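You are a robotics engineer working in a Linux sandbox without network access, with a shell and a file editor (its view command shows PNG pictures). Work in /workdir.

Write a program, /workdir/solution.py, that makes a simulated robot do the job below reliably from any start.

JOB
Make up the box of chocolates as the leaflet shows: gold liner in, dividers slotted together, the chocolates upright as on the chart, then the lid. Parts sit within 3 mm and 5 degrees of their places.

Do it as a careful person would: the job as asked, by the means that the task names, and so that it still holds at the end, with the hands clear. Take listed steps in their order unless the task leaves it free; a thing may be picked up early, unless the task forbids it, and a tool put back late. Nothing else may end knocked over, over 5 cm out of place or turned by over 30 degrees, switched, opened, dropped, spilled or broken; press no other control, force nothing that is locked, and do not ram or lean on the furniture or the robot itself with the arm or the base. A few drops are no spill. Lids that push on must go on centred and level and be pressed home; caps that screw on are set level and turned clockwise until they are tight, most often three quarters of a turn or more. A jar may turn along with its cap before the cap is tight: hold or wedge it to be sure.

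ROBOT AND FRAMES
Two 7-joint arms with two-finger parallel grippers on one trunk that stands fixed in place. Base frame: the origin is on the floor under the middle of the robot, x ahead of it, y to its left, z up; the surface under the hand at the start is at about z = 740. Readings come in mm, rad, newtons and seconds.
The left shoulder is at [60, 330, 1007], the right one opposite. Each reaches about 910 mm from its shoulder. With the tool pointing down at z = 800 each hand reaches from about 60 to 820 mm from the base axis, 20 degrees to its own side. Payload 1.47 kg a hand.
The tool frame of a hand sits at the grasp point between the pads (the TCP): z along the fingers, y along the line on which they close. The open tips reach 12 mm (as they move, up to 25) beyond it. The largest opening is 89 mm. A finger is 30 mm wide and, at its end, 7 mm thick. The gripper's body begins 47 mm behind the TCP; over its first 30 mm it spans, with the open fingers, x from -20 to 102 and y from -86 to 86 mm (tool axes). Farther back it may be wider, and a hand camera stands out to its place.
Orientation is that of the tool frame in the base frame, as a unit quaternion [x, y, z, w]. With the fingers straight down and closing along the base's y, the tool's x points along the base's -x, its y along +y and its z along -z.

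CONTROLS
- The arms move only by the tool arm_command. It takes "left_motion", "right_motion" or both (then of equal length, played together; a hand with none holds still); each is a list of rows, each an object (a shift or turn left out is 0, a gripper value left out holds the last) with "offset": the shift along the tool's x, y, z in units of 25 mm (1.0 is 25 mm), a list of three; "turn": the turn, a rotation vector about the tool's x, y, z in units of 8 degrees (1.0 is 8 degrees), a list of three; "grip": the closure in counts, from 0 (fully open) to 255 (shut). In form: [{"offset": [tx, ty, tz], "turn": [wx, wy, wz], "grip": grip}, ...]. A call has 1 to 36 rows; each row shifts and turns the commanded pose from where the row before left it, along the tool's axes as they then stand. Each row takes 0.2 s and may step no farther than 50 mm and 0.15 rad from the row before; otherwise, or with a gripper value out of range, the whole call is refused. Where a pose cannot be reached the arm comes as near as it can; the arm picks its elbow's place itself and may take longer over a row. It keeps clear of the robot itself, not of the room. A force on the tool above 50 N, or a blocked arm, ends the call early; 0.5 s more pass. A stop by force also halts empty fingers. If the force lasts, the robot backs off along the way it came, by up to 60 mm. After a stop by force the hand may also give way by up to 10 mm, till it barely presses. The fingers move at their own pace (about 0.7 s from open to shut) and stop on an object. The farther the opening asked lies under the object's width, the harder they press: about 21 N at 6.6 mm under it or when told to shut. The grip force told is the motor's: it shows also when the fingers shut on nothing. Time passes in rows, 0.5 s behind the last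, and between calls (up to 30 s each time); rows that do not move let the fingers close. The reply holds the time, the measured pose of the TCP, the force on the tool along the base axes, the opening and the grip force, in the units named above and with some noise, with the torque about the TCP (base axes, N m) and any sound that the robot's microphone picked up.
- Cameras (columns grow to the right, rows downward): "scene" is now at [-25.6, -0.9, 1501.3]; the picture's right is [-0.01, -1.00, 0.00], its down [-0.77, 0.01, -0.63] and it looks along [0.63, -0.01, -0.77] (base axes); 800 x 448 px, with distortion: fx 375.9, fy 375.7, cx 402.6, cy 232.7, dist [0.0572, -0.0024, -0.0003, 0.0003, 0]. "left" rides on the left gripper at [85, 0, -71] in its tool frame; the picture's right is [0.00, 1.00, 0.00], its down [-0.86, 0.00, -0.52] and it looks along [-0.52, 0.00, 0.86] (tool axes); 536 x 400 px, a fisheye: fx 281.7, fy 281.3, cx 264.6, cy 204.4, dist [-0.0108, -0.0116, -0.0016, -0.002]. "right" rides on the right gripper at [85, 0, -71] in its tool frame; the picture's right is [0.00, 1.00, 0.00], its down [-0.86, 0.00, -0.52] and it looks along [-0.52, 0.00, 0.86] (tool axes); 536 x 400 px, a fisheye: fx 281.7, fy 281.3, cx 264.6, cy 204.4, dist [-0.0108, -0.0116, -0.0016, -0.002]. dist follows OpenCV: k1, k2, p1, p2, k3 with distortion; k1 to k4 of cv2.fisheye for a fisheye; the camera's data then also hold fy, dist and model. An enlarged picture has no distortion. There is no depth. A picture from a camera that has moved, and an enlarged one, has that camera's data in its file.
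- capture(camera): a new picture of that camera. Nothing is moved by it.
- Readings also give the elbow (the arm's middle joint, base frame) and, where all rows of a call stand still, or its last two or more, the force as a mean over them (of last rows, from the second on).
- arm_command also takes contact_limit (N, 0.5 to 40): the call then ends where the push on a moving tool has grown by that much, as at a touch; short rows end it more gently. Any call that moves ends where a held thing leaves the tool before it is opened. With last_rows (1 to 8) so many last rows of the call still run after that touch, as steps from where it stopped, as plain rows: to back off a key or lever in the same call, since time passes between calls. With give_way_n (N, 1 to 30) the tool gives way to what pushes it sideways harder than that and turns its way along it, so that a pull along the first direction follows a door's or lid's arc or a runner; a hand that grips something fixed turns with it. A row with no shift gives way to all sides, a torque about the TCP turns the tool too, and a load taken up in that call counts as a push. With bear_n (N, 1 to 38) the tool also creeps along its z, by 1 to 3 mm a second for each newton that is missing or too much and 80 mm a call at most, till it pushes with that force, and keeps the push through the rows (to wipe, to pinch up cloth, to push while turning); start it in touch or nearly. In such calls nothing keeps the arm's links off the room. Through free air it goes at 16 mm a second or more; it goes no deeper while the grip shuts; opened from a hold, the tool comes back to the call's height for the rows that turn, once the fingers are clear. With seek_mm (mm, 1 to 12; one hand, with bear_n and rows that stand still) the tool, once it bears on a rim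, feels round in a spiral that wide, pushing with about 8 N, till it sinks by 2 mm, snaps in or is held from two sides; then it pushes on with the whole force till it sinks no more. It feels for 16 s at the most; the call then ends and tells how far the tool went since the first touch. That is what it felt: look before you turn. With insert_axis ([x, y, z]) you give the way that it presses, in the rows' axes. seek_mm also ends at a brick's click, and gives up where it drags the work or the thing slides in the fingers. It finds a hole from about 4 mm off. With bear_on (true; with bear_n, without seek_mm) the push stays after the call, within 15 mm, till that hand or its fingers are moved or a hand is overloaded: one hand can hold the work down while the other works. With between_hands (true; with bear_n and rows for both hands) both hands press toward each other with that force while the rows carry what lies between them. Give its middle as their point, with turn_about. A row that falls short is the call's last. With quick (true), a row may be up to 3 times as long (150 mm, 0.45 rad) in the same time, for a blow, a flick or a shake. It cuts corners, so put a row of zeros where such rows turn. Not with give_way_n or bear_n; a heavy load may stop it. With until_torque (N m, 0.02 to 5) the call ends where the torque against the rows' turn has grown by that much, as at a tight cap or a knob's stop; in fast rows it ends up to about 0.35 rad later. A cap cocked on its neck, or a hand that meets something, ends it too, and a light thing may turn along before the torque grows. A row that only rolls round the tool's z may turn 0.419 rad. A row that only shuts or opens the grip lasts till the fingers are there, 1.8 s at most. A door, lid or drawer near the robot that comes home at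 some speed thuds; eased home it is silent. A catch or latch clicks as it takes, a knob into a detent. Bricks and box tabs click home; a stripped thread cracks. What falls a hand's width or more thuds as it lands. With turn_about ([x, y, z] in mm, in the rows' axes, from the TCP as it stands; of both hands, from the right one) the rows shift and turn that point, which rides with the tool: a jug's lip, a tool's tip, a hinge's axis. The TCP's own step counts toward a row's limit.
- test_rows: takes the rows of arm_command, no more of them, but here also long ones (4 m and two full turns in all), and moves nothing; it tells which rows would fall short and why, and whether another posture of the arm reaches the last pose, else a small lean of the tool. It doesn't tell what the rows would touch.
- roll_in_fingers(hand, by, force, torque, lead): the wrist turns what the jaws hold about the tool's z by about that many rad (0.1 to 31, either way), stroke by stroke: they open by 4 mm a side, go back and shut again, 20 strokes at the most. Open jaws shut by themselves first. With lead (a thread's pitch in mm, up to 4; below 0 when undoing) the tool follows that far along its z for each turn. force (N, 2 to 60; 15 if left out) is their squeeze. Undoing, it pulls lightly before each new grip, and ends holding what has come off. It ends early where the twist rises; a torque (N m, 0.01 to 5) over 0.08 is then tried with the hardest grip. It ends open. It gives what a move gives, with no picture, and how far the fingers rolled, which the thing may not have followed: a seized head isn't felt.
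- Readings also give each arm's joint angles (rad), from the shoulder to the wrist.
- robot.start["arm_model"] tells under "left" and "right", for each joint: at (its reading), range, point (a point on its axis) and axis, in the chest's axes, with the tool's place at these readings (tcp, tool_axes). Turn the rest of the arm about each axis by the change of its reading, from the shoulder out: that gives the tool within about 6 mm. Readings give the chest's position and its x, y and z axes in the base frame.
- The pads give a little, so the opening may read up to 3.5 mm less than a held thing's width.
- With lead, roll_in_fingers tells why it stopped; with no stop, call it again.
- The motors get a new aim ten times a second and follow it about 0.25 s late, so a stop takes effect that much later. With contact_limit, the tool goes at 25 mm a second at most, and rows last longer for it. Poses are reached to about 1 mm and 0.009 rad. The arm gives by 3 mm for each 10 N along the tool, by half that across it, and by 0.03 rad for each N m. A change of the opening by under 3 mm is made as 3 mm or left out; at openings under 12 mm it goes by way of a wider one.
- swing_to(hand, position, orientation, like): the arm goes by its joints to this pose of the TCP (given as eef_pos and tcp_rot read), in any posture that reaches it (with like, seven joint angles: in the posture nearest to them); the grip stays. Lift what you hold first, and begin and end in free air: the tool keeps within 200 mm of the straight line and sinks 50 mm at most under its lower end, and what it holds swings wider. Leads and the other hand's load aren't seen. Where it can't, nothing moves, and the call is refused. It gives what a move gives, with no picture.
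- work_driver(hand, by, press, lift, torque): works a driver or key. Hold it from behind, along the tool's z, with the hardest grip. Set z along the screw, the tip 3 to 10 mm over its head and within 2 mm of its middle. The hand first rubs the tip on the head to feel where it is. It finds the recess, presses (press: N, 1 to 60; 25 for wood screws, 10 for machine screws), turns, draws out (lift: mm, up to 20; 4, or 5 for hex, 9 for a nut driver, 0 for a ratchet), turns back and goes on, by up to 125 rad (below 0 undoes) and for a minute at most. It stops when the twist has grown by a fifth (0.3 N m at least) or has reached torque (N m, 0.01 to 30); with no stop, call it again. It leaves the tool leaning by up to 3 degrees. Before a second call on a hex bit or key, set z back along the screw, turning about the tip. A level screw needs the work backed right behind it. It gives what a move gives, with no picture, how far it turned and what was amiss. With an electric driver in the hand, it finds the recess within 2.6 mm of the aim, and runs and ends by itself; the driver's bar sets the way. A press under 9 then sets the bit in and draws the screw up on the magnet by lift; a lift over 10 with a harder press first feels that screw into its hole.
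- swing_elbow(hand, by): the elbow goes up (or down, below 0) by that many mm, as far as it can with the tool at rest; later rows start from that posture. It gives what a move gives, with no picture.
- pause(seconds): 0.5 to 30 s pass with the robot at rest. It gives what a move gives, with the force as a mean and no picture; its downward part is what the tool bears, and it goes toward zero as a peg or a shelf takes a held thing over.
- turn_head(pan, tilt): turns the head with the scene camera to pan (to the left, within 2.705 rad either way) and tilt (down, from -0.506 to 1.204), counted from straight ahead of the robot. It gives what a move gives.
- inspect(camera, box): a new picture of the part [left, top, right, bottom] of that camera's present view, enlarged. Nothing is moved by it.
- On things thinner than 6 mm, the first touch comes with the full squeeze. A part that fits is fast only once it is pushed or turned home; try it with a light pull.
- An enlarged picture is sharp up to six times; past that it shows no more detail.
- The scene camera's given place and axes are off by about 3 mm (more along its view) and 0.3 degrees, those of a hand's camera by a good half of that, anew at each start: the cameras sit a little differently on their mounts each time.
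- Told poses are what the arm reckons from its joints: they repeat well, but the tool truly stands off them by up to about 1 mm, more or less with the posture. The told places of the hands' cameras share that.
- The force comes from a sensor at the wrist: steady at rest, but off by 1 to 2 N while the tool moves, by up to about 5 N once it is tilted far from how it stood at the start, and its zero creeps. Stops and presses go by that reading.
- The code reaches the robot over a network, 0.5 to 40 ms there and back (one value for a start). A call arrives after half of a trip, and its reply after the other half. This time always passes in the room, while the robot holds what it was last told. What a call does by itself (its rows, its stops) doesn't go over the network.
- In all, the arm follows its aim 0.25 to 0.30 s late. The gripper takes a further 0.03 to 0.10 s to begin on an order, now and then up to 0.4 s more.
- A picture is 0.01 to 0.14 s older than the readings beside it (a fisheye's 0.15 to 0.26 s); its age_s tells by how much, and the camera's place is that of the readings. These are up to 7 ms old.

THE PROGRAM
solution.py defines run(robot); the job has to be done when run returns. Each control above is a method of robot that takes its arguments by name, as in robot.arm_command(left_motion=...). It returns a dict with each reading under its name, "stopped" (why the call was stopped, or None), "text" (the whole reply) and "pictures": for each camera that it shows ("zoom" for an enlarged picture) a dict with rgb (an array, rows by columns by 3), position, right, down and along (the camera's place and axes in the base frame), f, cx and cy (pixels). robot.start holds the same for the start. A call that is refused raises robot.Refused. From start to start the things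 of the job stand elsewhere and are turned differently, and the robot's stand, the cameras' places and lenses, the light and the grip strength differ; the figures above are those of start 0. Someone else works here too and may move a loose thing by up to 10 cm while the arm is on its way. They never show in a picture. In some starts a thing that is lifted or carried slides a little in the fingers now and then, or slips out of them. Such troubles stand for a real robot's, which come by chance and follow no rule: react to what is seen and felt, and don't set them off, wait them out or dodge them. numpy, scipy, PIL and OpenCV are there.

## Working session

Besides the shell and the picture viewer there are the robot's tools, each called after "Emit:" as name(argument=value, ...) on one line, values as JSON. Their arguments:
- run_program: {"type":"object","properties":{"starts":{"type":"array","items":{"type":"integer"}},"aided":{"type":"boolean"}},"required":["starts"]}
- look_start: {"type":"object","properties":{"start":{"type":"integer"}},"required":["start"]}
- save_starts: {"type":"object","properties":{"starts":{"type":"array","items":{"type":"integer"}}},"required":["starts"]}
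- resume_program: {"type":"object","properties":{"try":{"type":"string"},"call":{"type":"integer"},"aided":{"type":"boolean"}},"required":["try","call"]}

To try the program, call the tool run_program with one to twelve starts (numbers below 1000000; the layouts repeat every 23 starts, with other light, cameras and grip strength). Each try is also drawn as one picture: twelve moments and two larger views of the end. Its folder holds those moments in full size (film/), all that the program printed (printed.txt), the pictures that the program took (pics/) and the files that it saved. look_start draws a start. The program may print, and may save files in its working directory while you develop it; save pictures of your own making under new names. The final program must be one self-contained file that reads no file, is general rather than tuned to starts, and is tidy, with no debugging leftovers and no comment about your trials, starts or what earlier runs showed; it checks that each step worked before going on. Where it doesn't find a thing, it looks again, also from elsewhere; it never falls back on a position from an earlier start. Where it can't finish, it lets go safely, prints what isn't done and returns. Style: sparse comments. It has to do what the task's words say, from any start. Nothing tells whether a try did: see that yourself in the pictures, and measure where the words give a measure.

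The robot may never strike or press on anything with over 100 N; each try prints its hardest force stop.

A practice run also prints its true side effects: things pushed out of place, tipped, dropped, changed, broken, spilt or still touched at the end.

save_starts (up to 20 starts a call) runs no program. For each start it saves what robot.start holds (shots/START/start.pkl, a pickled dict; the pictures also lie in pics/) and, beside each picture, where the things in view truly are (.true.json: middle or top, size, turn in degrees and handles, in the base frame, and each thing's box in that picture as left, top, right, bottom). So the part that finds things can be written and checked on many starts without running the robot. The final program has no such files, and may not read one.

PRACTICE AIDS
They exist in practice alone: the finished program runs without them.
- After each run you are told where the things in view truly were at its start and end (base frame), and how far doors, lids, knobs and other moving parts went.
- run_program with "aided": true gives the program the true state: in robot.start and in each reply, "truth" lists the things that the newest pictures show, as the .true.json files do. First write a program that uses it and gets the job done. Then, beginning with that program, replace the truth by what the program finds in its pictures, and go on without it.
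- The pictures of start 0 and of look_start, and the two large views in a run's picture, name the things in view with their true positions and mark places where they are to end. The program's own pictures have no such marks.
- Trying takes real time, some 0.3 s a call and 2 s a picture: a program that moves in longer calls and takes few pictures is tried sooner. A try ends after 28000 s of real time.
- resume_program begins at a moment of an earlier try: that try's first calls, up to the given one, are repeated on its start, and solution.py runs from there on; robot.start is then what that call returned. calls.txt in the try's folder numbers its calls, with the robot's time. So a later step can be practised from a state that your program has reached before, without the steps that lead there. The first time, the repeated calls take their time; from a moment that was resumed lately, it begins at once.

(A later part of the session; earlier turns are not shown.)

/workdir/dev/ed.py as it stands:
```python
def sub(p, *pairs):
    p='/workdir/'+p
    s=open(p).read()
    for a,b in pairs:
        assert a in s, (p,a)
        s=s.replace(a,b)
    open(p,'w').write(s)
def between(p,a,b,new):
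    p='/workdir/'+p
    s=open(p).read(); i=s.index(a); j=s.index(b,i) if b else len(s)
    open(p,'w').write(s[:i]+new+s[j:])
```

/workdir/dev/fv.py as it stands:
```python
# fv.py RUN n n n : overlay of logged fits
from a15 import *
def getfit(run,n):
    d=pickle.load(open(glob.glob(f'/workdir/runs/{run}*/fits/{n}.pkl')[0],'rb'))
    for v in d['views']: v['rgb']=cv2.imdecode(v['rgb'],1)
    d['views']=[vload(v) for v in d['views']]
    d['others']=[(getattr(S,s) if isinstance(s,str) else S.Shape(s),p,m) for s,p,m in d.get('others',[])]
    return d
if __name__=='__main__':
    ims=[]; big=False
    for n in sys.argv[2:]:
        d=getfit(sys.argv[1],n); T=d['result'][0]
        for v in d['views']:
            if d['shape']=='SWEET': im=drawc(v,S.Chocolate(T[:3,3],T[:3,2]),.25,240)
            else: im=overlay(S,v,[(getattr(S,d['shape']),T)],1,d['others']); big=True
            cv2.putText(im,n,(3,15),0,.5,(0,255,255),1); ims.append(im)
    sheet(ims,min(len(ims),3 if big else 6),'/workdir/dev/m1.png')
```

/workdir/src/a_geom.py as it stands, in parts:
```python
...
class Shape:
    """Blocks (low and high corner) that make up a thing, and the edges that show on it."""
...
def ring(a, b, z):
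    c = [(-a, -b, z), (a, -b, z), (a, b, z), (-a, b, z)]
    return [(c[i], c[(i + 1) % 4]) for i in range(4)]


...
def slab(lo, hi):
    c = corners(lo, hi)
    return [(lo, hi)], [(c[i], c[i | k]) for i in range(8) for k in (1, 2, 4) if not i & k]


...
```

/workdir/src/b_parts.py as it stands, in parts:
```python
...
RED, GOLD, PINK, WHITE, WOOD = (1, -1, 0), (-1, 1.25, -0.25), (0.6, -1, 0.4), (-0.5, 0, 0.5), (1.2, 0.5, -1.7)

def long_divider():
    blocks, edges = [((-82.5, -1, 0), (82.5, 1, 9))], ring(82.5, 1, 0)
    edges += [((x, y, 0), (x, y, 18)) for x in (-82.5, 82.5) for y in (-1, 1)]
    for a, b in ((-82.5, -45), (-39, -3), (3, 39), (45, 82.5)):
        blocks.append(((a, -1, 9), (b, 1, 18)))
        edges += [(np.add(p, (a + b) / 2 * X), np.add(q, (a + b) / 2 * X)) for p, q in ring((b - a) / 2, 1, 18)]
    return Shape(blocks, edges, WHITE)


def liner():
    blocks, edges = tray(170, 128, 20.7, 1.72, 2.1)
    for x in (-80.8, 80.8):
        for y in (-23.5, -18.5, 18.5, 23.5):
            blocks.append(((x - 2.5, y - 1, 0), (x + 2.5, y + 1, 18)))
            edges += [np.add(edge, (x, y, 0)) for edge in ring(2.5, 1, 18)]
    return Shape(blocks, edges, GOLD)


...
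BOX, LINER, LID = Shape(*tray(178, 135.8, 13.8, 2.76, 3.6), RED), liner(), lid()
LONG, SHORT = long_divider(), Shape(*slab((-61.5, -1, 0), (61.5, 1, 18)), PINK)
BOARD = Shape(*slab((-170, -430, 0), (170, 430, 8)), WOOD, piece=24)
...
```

```bash
cd /workdir/dev; cat s1.py | head -20; python3 - <<'E'
from ed import *
between('src/b_parts.py','def long_divider','def liner','''def divider(length, slots, colour):
    """A strip with slots in its top edge; the short edges count thrice, as they alone tell its place lengthwise."""
    half = length / 2
    blocks, edges = [((-half, -1, 0), (half, 1, 9))], ring(half, 1, 0)
    edges += [((x, y, 0), (x, y, 18)) for x in (-half, half) for y in (-1, 1)]
    for a, b in np.reshape([-half, *np.add.outer(slots, [-3, 3]).ravel(), half], (-1, 2)):
        blocks.append(((a, -1, 9), (b, 1, 18)))
        edges += [np.add(edge, (a + b) / 2 * X) for edge in ring((b - a) / 2, 1, 18)]
    return Shape(blocks, edges + 2 * [(p, q) for p, q in edges if p[1] != q[1]], colour)


''')
sub('src/b_parts.py',('LONG, SHORT = long_divider(), Shape(*slab((-61.5, -1, 0), (61.5, 1, 18)), PINK)','LONG, SHORT = divider(165, (-42, 0, 42), WHITE), divider(123, (), PINK)'))
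E
python3 reg.py 'locate (LONG|SHORT)' 024;  python3 reg.py 'see_load .*' 024; python3 s4.py
```

```text
from lib import *
SV=lambda i: S.Survey([vload(t) for t in pickle.load(open(RUNS[i],'rb'))['tiles']])
def top(sv): return sv.rgb.clip(0,255).astype(np.uint8)[::-1,::-1].copy()
def px(p): p=np.asarray(p); return (int(round((658-p[1])/2)),int(round((1098-p[0])/2)))
if __name__=='__main__':
  for i in range(0,23,2):
    t0=time.time(); sv=SV(i); T,q=sv.board(); sh=[t for t in truth(i) if t['name'].startswith('short')][0]['centre']
    # measure edges along profiles
    out=[]
    for o,d,w in (((-170,0),(-1,0),(0,1)),((170,0),(1,0),(0,1)),((0,430),(0,1),(1,0)),((0,-430),(0,-1),(1,0))):
        s=np.arange(-15,15,.25); L=400 if w[1] else 150; a=np.linspace(-L,L,60)
        P=np.array(o)+s[None,:,None]*d+a[:,None,None]*w; P=S.apply(T,np.concatenate([P,8+0*P[...,:1]],-1)); pr=[]
        for row in P:
            v=sv.views[sv.source[S.cells(row[60])]]; h=S.hues(v.sample(v.project(row)[None])[0]); pr.append(h[:,0]+h[:,1])
        g=-np.gradient(S.ndimage.gaussian_filter1d(np.median(pr,0),2)); out.append(float(s[g.argmax()]))
    print(i,show(T),round(q,2),np.array(sh)-T[:3,3],out,round(time.time()-t0,1))
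024_start101 33 SHORT err [0.3 0.1 0.1 0.1 0.1 3.1] q [0.94 1.   1.   1.   1.   0.81] vs logged 3.1
024_start101 34 SHORT err [2.4 0.1 0.1 2.6 0.1 0. ] q [0.84 1.   1.   0.84 1.   1.  ] vs logged 2.5
024_start101 35 SHORT err [0.  0.  2.6 0.1 2.4 0. ] q [0.96 1.   0.81 1.   0.82 1.  ] vs logged 2.5
024_start103 15 LONG err [0.  0.  0.  0.1 5.9 0. ] q [1.   1.   1.   1.   0.82 1.  ] vs logged 0.2
024_start103 22 LONG err [5.9 0.1 0.1 0.2 5.9 0.1] q [0.82 1.   1.   1.   0.82 1.  ] vs logged 0.2
024_start103 24 LONG err [0.4 0.  0.  0.8 0.1 0.2] q [0.95 0.89 0.89 0.97 0.89 0.95] vs logged 0.0
024_start103 38 SHORT err [0.1 0.  0.9 0.  0.1 0.1] q [0.96 0.96 0.9  0.91 0.96 0.96] vs logged 0.0
bad 10 of 198
024_start101 19 LONG err [0.  0.2 3.  0.1 0.1 0.1] q [0.93 0.93 0.82 0.93 0.93 0.93] vs logged 0.1
024_start101 21 LONG err [0.2 0.2 0.1 0.2 3.2 0.1] q [0.89 1.   0.95 1.   0.89 0.95] vs logged 0.2
024_start102 30 LONG err [0.1 0.2 0.1 0.1 0.7 0.7] q [0.89 1.   0.8  1.   1.   0.84] vs logged 0.1
0 0.66 [90.  1.] 1.57 box [-1. -0. -1.] liner [1. 0. 0.] short [-1. -3. -0.] 12 qmin 4.1 d [2. 2. 4.] 5.6
1 0.62 [90. -1.] 1.57 box [ 0. -0. -0.] liner [1. 1. 0.] short [-1. -2. -0.] 12 qmin 4.7 d [1. 2. 3.] 5.5
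2 0.68 [88. -1.] 1.57 box [-1. -1. -0.] liner [2. 1. 1.] short [ 1. -5. -0.] 12 qmin 4.6 d [1. 1. 1.] 6.6
3 0.63 [92. -1.] 1.57 box [0. 0. 1.] liner [0. 1. 1.] short [ 2. -5. -0.] 12 qmin 3.5 d [1. 1. 3.] 5.5
4 0.7 [92. -1.] 1.57 box [-0. -0.  1.] liner [1. 1. 1.] short [ 2. -5. -0.] 12 qmin 4.4 d [2. 2. 8.] 5.7
5 0.64 [90.  1.] 1.57 box [ 0. -0.  0.] liner [1. 0. 0.] short [-1.  3. -0.] 12 qmin 4.3 d [1. 2. 3.] 5.5
6 0.7 [90. -1.] 1.57 box [-0. -0.  0.] liner [1. 0. 0.] short [-1. -2. -0.] 12 qmin 3.9 d [1. 1. 3.] 5.4
7 0.69 [90.  1.] 1.57 box [-0.  0.  1.] liner [1. 1. 1.] short [-1. -3. -0.] 12 qmin 4.3 d [1. 1. 2.] 5.3
8 0.67 [88. -1.] 1.57 box [ 0. -0.  0.] liner [1. 0. 0.] short [ 1. -2. -0.] 12 qmin 3.7 d [3. 4. 4.] 5.8
9 0.67 [88.  1.] 1.57 box [0. 0. 0.] liner [1. 1. 1.] short [ 1. -4. -0.] 12 qmin 4.3 d [1. 1. 3.] 5.8
10 0.71 [88. -1.] 1.57 box [-0. -0.  1.] liner [1. 1. 1.] short [ 2. -2. -0.] 12 qmin 4.4 d [2. 2. 3.] 5.5
11 0.67 [90.  1.] 1.57 box [ 0. -0.  0.] liner [1. 1. 1.] short [-1. -1. -0.] 12 qmin 4.4 d [1. 2. 3.] 5.4
12 0.68 [88.  1.] 1.57 box [-1.  0. -0.] liner [0. 1. 1.] short [ 2. -4. -0.] 12 qmin 3.7 d [1. 2. 3.] 5.5
13 0.71 [90.  1.] 1.57 box [0. 0. 0.] liner [1. 1. 0.] short [-1. -2. -0.] 12 qmin 4.2 d [1. 2. 2.] 4.7
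14 0.67 [90.  1.] 1.57 box [-1. -0.  0.] liner [0. 1. 0.] short [-1. -5. -0.] 12 qmin 3.4 d [2. 2. 3.] 5.2
15 0.67 [88. -1.] 1.57 box [ 0. -0. -1.] liner [0. 0. 1.] short [ 2. -2. -0.] 12 qmin 4.1 d [2. 2. 3.] 5.4
16 0.69 [90.  1.] 1.57 box [-0.  0.  1.] liner [1. 1. 1.] short [-1. -4. -0.] 12 qmin 4.2 d [1. 3. 4.] 4.9
17 0.72 [90. -1.] 1.57 box [-0. -1.  0.] liner [1. 0. 0.] short [-1. -2. -0.] 12 qmin 3.1 d [1. 1. 1.] 5.3
18 0.66 [90. -1.] 1.57 box [-1. -1.  0.] liner [1. 1. 0.] short [-1. -6. -0.] 12 qmin 4.0 d [2. 3. 4.] 5.1
19 0.67 [88.  1.] 1.57 box [-1.  0. -0.] liner [ 1.  1. -1.] short [ 1. -3. -0.] 12 qmin 4.3 d [1. 1. 1.] 5.6
20 0.72 [92. -1.] 1.57 box [-1. -0. -0.] liner [2. 1. 0.] short [ 2. -5. -0.] 12 qmin 4.3 d [2. 3. 3.] 5.2
21 0.65 [88. -1.] 1.57 box [-0.  0.  0.] liner [0. 0. 1.] short [ 1. -5. -0.] 12 qmin 4.3 d [1. 1. 1.] 5.4
22 0.69 [90.  1.] 1.57 box [ 0. -0.  1.] liner [1. 0. 0.] short [-1. -4. -0.] 12 qmin 4.3 d [1. 3. 5.] 5.0Traceback (most recent call last):
  File "/workdir/dev/reg.py", line 20, in <module>
    c=rng.normal(size=6)*sp*.8; F=T0 if P is None else P
      ~~~~~~~~~~~~~~~~~~^~~
ValueError: operands could not be broadcast together with shapes (6,) (3,) 
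```

```bash
cd /workdir && cat mk.sh && wc -l src/*.py dev/hook.py && cat src/a_geom.py
```

```text
#!/bin/bash
cd /workdir; cat src/*.py dev/hook.py "$@" > solution.py; python3 -c "import ast;ast.parse(open('solution.py').read())"
  172 src/a_geom.py
  182 src/b_fit.py
   78 src/b_parts.py
  155 src/b_sweet.py
  164 src/b_table.py
  153 src/c_arm.py
   74 src/d_grasp.py
  254 src/e_place.py
  190 src/f_job.py
   82 dev/hook.py
 1504 total
"""Makes up the box of chocolates: liner, dividers, chocolates as on the chart, lid."""
import functools

import cv2
import numpy as np
from scipy import ndimage, optimize
from scipy.spatial.transform import Rotation

HANDS = ('left', 'right')
X, Y, Z = np.eye(3)
RANDOM = np.random.default_rng(1)


class Trouble(Exception):
    """A step that did not come off."""


# ---------------------------------------------------------------- geometry

def unit(v):
    v = np.asarray(v, float)
    return v / np.maximum(np.linalg.norm(v, axis=-1, keepdims=True), 1e-12)


def pose(p=(0, 0, 0), turn=(0, 0, 0)):
    """A 4 x 4 pose from a place and a rotation vector or matrix."""
    T = np.eye(4)
    turn = np.array(turn, float)
    T[:3, :3] = turn if turn.ndim == 2 else cv2.Rodrigues(turn)[0]
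    T[:3, 3] = p
    return T


def inv(T):
    return np.linalg.inv(T)


def apply(T, points):
    return np.asarray(points, float) @ T[:3, :3].T + T[:3, 3]


def shifted(T, by):
    return pose(by) @ T


def turned(T, turn, about):
    return pose(about, turn) @ pose(-np.asarray(about, float)) @ T


def rotvec(T):
    return Rotation.from_matrix(T[:3, :3]).as_rotvec()


def gap(A, B):
    """Distance (mm) and angle (rad) between two poses."""
    return np.linalg.norm(A[:3, 3] - B[:3, 3]), np.linalg.norm(rotvec(inv(A) @ B))


def yaw_of(T):
    return np.arctan2(T[1, 0], T[0, 0])


def angle(a, b):
    return np.arccos(np.clip(unit(a) @ unit(b), -1, 1))


def heading(yaw):
    return np.array([np.cos(yaw), np.sin(yaw), 0.0])


def corners(lo, hi):
    return np.array([[x, y, z] for x in (lo[0], hi[0]) for y in (lo[1], hi[1]) for z in (lo[2], hi[2])], float)


HALF_TURN = pose(turn=np.pi * Z)
DOWN = pose(turn=np.pi * Y)


# ---------------------------------------------------------------- shapes

class Shape:
    """Blocks (low and high corner) that make up a thing, and the edges that show on it."""

    def __init__(self, blocks, edges=(), colour=None, piece=12.0):
        self.blocks = np.array(blocks, float)
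        self.lo, self.hi = self.blocks[:, 0].min(0), self.blocks[:, 1].max(0)
        self.corners = corners(self.lo, self.hi)
        self.edges, self.colour = np.array(edges, float).reshape(-1, 2, 3), colour
        points = []
        for a, b in self.edges:
            count = max(1, round(np.linalg.norm(b - a) / piece))
            points += [a + np.outer((i + np.linspace(0.14, 0.86, 8)) / count, b - a) for i in range(count)]
        self.points = np.array(points)

    def hit(self, T, origin, rays, grow=0.0):
        """How far along each ray the thing begins."""
        o = apply(inv(T), origin)
        d = (rays @ T[:3, :3])[..., None, :]
        d = np.where(abs(d) < 1e-9, 1e-9, d)
        a, b = (self.blocks[:, 0] - grow - o) / d, (self.blocks[:, 1] + grow - o) / d
        near, far = np.minimum(a, b).max(-1), np.maximum(a, b).min(-1)
        return np.where((near < far) & (near > 0), near, np.inf).min(-1)

    def distance(self, T, points):
        p = apply(inv(T), points)[..., None, :]
        d = np.maximum(self.blocks[:, 0] - p, p - self.blocks[:, 1])
        return (np.linalg.norm(np.maximum(d, 0), axis=-1) + np.minimum(d.max(-1), 0)).min(-1)


def ring(a, b, z):
    c = [(-a, -b, z), (a, -b, z), (a, b, z), (-a, b, z)]
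    return [(c[i], c[(i + 1) % 4]) for i in range(4)]


def tray(length, width, height, wall, floor):
    a, b = length / 2, width / 2
    blocks = [((-a, -b, 0), (a, b, floor)),
              ((-a, -b, 0), (a, wall - b, height)), ((-a, b - wall, 0), (a, b, height)),
              ((-a, -b, 0), (wall - a, b, height)), ((a - wall, -b, 0), (a, b, height))]
    return blocks, (ring(a, b, height) + ring(a - wall, b - wall, height)
                    + ring(a, b, 0) + ring(a - wall, b - wall, floor))


def slab(lo, hi):
    c = corners(lo, hi)
    return [(lo, hi)], [(c[i], c[i | k]) for i in range(8) for k in (1, 2, 4) if not i & k]


def skin(blocks, spacing):
    """Points on the faces of blocks."""
    points = []
    for lo, hi in np.array(blocks, float):
        grid = np.stack(np.meshgrid(*[np.linspace(a, b, int((b - a) / spacing) + 2) for a, b in zip(lo, hi)]), -1)
        points.append(grid[((grid == lo) | (grid == hi)).any(-1)])
    return np.vstack(points)


def tip_reach(opening):
    """How far the finger tips lie beyond the TCP."""
    return np.sqrt(55 ** 2 - (opening / 2 - 9.2) ** 2) - 29.5


def gripper(opening):
    w, t = opening / 2, tip_reach(opening)
    blocks = [((-22, -52 - w / 2, -80), (22, 52 + w / 2, -43)), ((-40, -46, -150), (40, 46, -66))]
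    for s in (-1, 1):
        for x, y0, y1, z0, z1 in ((16, w, w + 7, t - 45, t), (14, w, w + 13, t - 45, t - 17),
                                  (18, w + 2, w + 20, t - 60, t - 42), (18, w / 2 + 2, w / 2 + 32, -60, t - 52)):
            blocks.append(((-x, min(s * y0, s * y1), z0), (x, max(s * y0, s * y1), z1)))
    return Shape(blocks)


@functools.cache
def hand_points(opening):
    """Points all over the hand, with its camera and wrist; all but the fingers are drawn a little large."""
    w = opening / 2
    body = [((-25, -62 - 0.6 * w, -82), (25, 62 + 0.6 * w, -40)), ((20, -36, -115), (107, 36, -44)),
            ((-46, -50, -290), (46, 50, -66))]
    return np.vstack([skin(gripper(opening).blocks[2:], 4.0), skin(body, 8.0)])


def finger_tips(opening):
    """The fingers' ends with the edges that make their outline in the hand's camera."""
    w, t = opening / 2, tip_reach(opening)
    blocks, edges = [], []
    for s in (-1, 1):
        for x0, x1, y0, y1, z in ((-14.6, 15, w, w + 2, t - 2.7), (-15, 15.8, w + 2, w + 7, t - 3.8)):
            blocks.append(((x0, min(s * y0, s * y1), t - 45), (x1, max(s * y0, s * y1), z)))
        edges += [((12, s * w, t - 2.7), (-12, s * w, t - 2.7)), ((-14.6, s * w, t - 5.7), (-14.6, s * w, t - 35)),
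                  ((15.8, s * (w + 7), t - 5), (15.8, s * (w + 7), t - 16)),
                  ((15.8, s * (w + 2.8), t - 3.8), (15.8, s * (w + 6.4), t - 3.8))]
    return Shape(blocks, edges, colour=(-0.33, -0.33, -0.33), piece=5.0)
```

```bash
cd /workdir && cat src/b_fit.py src/b_parts.py
```

```text
# ---------------------------------------------------------------- pictures

def lens(cam, local):
    """Pixels of points given in the camera's axes, with the lens's distortion."""
    x, y, z = np.moveaxis(local, -1, 0)
    k = cam['dist']
    if cam['model'] == 'fisheye':
        r = np.maximum(np.hypot(x, y), 1e-9)
        t = np.arctan2(r, z)
        g = t * (1 + k[0] * t ** 2 + k[1] * t ** 4 + k[2] * t ** 6 + k[3] * t ** 8) / r
    else:
        r2 = (x * x + y * y) / z ** 2
        g = (1 + k[0] * r2 + k[1] * r2 ** 2) / z
    return np.stack([cam['f'] * g * x + cam['cx'], cam['fy'] * g * y + cam['cy']], -1)


def camera_pose(cam):
    u, _, v = np.linalg.svd(np.stack([cam['right'], cam['down'], cam['along']], 1))
    return pose(cam['position'], u @ v)


class View:
    """An enlarged (undistorted) picture; tool and opening are those of the hand that took it."""

    def __init__(self, picture, T, tool=None, opening=None):
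        self.rgb = picture['rgb'].astype(np.float32)
        self.f, self.centre = picture['f'], np.array([picture['cx'], picture['cy']])
        self.size = np.array(self.rgb.shape[1::-1])
        self.T, self.tool, self.opening = T, tool, opening

    @property
    def place(self):
        return self.T[:3, 3]

    def move(self, change):
        self.T = change @ self.T

    def local(self, points):
        return (np.asarray(points, float) - self.place) @ self.T[:3, :3]

    def project(self, points):
        p = self.local(points)
        return self.f * p[..., :2] / np.maximum(p[..., 2:], 1.0) + self.centre

    def rays(self, uv):
        d = (np.asarray(uv, float) - self.centre) / self.f
        return np.concatenate([d, np.ones_like(d[..., :1])], -1) @ self.T[:3, :3].T

    def at_height(self, uv, z):
        d = self.rays(uv)
        return self.place + d * (z - self.place[2]) / d[..., 2:]

    def inside(self, uv, margin=3):
        return ((uv > margin) & (uv < self.size - 1 - margin)).all(-1)

    def hidden(self, points, grow=2.0):
        """Which points the hand's own fingers cover."""
        if self.tool is None:
            return np.zeros(np.shape(points)[:-1], bool)
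        return gripper(self.opening).hit(self.tool, self.place, points - self.place, grow) < 1

    def sample(self, uv, image=None):
        image = self.rgb if image is None else image
        grid = np.asarray(uv, np.float32).reshape(-1, uv.shape[-2], 2)
        out = cv2.remap(image, grid, None, cv2.INTER_LINEAR, borderMode=cv2.BORDER_REPLICATE)
        return out.reshape(uv.shape[:-1] + image.shape[2:])


def tint(rgb, colour):
    """How strongly a colour tends to that of a material; the light's colour only adds a constant."""
    return np.log(rgb + 12) @ np.array(colour, np.float32)


# ---------------------------------------------------------------- fitting a shape's edges to pictures

class Edges:
    """The contrast across each visible piece of a shape's edges, and how a change of pose moves the piece."""

    def __init__(self, view, shape, T, pivot, others, reach):
        points = apply(T, shape.points)
        uv = view.project(points)
        rays = points - view.place
        seen = view.inside(uv) & (shape.hit(T, view.place, rays, -0.12) > 0.999) & ~view.hidden(points, 1.0 + reach / 3)
        for other, place, margin in others:
            seen &= other.hit(place, view.place, rays, margin) > 0.999
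        run = uv[:, -1] - uv[:, 0]
        keep = (seen.sum(1) >= 5) & (np.linalg.norm(run, axis=1) > 2)
        self.count = int(keep.sum())
        if not self.count:
            return
        uv, seen = uv[keep], seen[keep]
        normal = unit(run[keep] @ [[0, 1], [-1, 0]])
        mid = (points[keep] * seen[..., None]).sum(1) / seen.sum(1)[:, None]
        self.uv = view.project(mid)
        slope = np.stack([((view.project(mid + 0.01 * d) - self.uv) * normal).sum(1) for d in pivot[:3, :3].T], 1) / 0.01
        self.scale = np.linalg.norm(slope, axis=1)
        slope /= self.scale[:, None]
        self.jacobian = np.hstack([slope, np.cross(apply(inv(pivot), mid), slope)])
        self.step = reach / 30
        offsets = np.arange(-30, 31) * self.step
        across = uv[:, :, None] + (self.scale[:, None] * offsets)[:, None, :, None] * normal[:, None, None]
        pixel = 1 / np.median(self.scale)
        blur = max(0.6, 0.7 * self.step / pixel)
        profile = view.sample(across, cv2.GaussianBlur(view.rgb, (0, 0), blur))
        profile = (profile * seen[..., None, None]).sum(1) / seen.sum(1)[:, None, None]
        width = 2.5 * np.hypot(blur, 0.7) / (self.scale[:, None] * self.step)
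        self.contrast = np.linalg.norm(np.gradient(profile, axis=1), axis=2) * width / (profile.mean((1, 2))[:, None] + 30)
        sides = [np.isfinite(shape.hit(T, view.place, view.rays(self.uv + s * normal * self.scale[:, None])))
                 for s in (-0.3, 0.3)]
        outline = sides[1].astype(int) - sides[0]
        rise = np.gradient(tint(profile, shape.colour), axis=1) * width * outline[:, None]
        self.score = self.contrast / (self.contrast + 0.2) + (1 + 2 * (reach > 7)) * rise / (abs(rise) + 0.3)

    def nearest(self, spread):
        """Offset (mm) and strength of the picture's edge beside each piece."""
        c = self.contrast
        peak = (c[:, 1:-1] > c[:, :-2]) & (c[:, 1:-1] >= c[:, 2:])
        weight = peak * c[:, 1:-1] * np.exp(-0.5 * (np.arange(-29, 30) * self.step / spread) ** 2)
        i, rows = weight.argmax(1) + 1, np.arange(self.count)
        a, b, d = c[rows, i - 1], c[rows, i], c[rows, i + 1]
        offset = (i - 30 + np.clip(0.5 * (a - d) / np.minimum(a - 2 * b + d, -1e-9), -1, 1)) * self.step
        return offset, np.where(weight.max(1) > 0, b / (b + 0.15), 0)


def search(found, spread, size, count=1200):
    """The change of pose that scores best, from ever tighter samples round the best so far."""
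    score, jacobian = np.vstack([e.score for e in found]), np.vstack([e.jacobian for e in found])
    step, rows = found[0].step, np.arange(len(score))
    tries = RANDOM.normal(size=(2 * count, 6)) * spread * 1.2
    for width, keep in ((0.45, 80), (0.3, 50), (0.2, 25), (0.12, 10), (0.07, 1)):
        width *= size
        soft = ndimage.grey_dilation(score, structure=-0.3 * (np.arange(-8, 9)[None] * step / width) ** 2)
        at = np.clip(tries @ jacobian.T / step + 30, 0, 59.999)
        low = at.astype(int)
        value = (soft[rows, low] * (1 + low - at) + soft[rows, low + 1] * (at - low)).sum(1)
        best = tries[np.argsort(0.25 * ((tries / spread) ** 2).sum(1) - value)[:keep]]
        shape = np.linalg.cholesky(np.linalg.inv(jacobian.T @ jacobian / len(rows) / width ** 2 * 6 + np.diag(spread ** -2)))
        tries = np.vstack([best, RANDOM.choice(best, count) + RANDOM.normal(size=(count, 6)) * RANDOM.random((count, 1)) @ shape.T])
    return best[0]


def fit(views, shape, start, spread, others=(), pivot=None):
    """Fits a shape's pose. spread: how unsure its place (mm) and turn (rad) are, in its own frame or the pivot's.
    Returns the pose and the share of its edges that the pictures bear out."""
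    first = pivot = start if pivot is None else pivot
    offset = inv(pivot) @ start
    loose = spread = np.array(spread, float)
    levers = np.append(np.ones(3), [np.linalg.norm(np.cross(apply(offset, shape.corners), d), axis=1).max() for d in (X, Y, Z)])

    def edges(reach):
        found = [Edges(view, shape, pivot @ offset, pivot, others, reach) for view in views]
        return [e for e in found if e.count]

    while True:
        size = (loose * levers).max()
        found = edges(max(3.5 * size, 2.0))
        if sum(e.count for e in found) < 4:
            return start, 0.0
        change = search(found, loose, size)
        pivot = pivot @ pose(change[:3], change[3:])
        if size < 0.6:
            break
        loose = np.minimum(loose, 0.42 * size / levers)
    for near in (0.45, 0.3, 0.3):
        found = edges(1.5)
        if not found:
            return start, 0.0
        jacobian = np.vstack([e.jacobian for e in found])
        noise = np.concatenate([np.maximum(0.12, 0.4 / e.scale) for e in found])
        aside, strength = np.hstack([e.nearest(np.maximum(near, 1 / np.median(e.scale))) for e in found])
        moved = inv(first) @ pivot
        moved = np.concatenate([moved[:3, 3], rotvec(moved)])
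        change = np.zeros(6)
        for _ in range(5):
            miss = (aside - jacobian @ change) / noise
            weight = strength / (1 + miss ** 2 / 2) ** 2 / noise ** 2 / 2
            change = np.linalg.solve((jacobian.T * weight) @ jacobian + np.diag(spread ** -2),
                                     jacobian.T @ (weight * aside) - moved / spread ** 2)
        pivot = pivot @ pose(change[:3], change[3:])
    return pivot @ offset, float(np.mean((abs(miss) < 3) & (strength > 0.3)))


# ---------------------------------------------------------------- the parts

RED, GOLD, PINK, WHITE, WOOD = (1, -1, 0), (-1, 1.25, -0.25), (0.6, -1, 0.4), (-0.5, 0, 0.5), (1.2, 0.5, -1.7)


def divider(length, slots, colour):
    """A strip with slots in its top edge; the short edges count thrice, as they alone tell its place lengthwise."""
    half = length / 2
    blocks, edges = [((-half, -1, 0), (half, 1, 9))], ring(half, 1, 0)
    edges += [((x, y, 0), (x, y, 18)) for x in (-half, half) for y in (-1, 1)]
    for a, b in np.reshape([-half, *np.add.outer(slots, [-3, 3]).ravel(), half], (-1, 2)):
        blocks.append(((a, -1, 9), (b, 1, 18)))
        edges += [np.add(edge, (a + b) / 2 * X) for edge in ring((b - a) / 2, 1, 18)]
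    return Shape(blocks, edges + 2 * [(p, q) for p, q in edges if p[1] != q[1]], colour)


def liner():
    blocks, edges = tray(170, 128, 20.7, 1.72, 2.1)
    for x in (-80.8, 80.8):
        for y in (-23.5, -18.5, 18.5, 23.5):
            blocks.append(((x - 2.5, y - 1, 0), (x + 2.5, y + 1, 18)))
            edges += [np.add(edge, (x, y, 0)) for edge in ring(2.5, 1, 18)]
    return Shape(blocks, edges, GOLD)


def lid():
    blocks, edges = slab((-90, -68.75, 0), (90, 68.75, 21))
    for s in (-1, 1):
        for side in (-7, 7):
            edges += [((s * 35, side, 21.1), (s * 88, side, 21.1)), ((side, s * 12, 21.1), (side, s * 67, 21.1))]
    return Shape(blocks + [((-31, -9.5, 21), (31, 9.5, 39))], edges, RED)


BOX, LINER, LID = Shape(*tray(178, 135.8, 13.8, 2.76, 3.6), RED), liner(), lid()
LONG, SHORT = divider(165, (-42, 0, 42), WHITE), divider(123, (), PINK)
BOARD = Shape(*slab((-170, -430, 0), (170, 430, 8)), WOOD, piece=24)
RACK, LEAFLET = Shape([((-46, -52, -5), (46, 112, 8))]), Shape([((0, -218, 0), (8, 218, 303))])
CHART = Shape([((-93, -67, -2), (93, 67, 0))])
SWEET = Shape([((-a, -b, -10.5), (a, b, 11.5)) for a, b in ((13.5, 6), (11, 11), (6, 13.5))])

TABLE, CELL = 740.0, 2.0
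MAP = np.stack(np.meshgrid(np.arange(200, 1100, CELL), np.arange(-660, 660, CELL), [756.0], indexing='ij'), -1)[:, :, 0]


def cells(points):
    index = np.rint((np.asarray(points)[..., :2] - MAP[0, 0, :2]) / CELL).astype(int)
    return tuple(np.moveaxis(np.clip(index, 0, np.array(MAP.shape[:2]) - 1), -1, 0))


class Thing:
    def __init__(self, shape, T, name=''):
        self.shape, self.pose, self.name = shape, T, name

    @property
    def place(self):
        return self.pose[:3, 3]

    @property
    def middle(self):
        return apply(self.pose, (self.shape.lo + self.shape.hi) / 2)

    @property
    def tilt(self):
        return angle(self.pose[:3, 2], Z)

    def outline(self, grow=0.0):
        return apply(self.pose, corners(self.shape.lo - grow, self.shape.hi + grow))

    def top(self):
        """A map of the thing's height."""
        heights = np.zeros(MAP.shape[:2])
        i, j = cells(self.outline(1.0))
        part = np.s_[i.min():i.max() + 1, j.min():j.max() + 1]
        sky = self.place + 1e6 * Z
        heights[part] = np.maximum(sky[2] - 0.3 - self.shape.hit(self.pose, sky, unit(MAP[part] - sky), 0.3), 0)
        return heights
```

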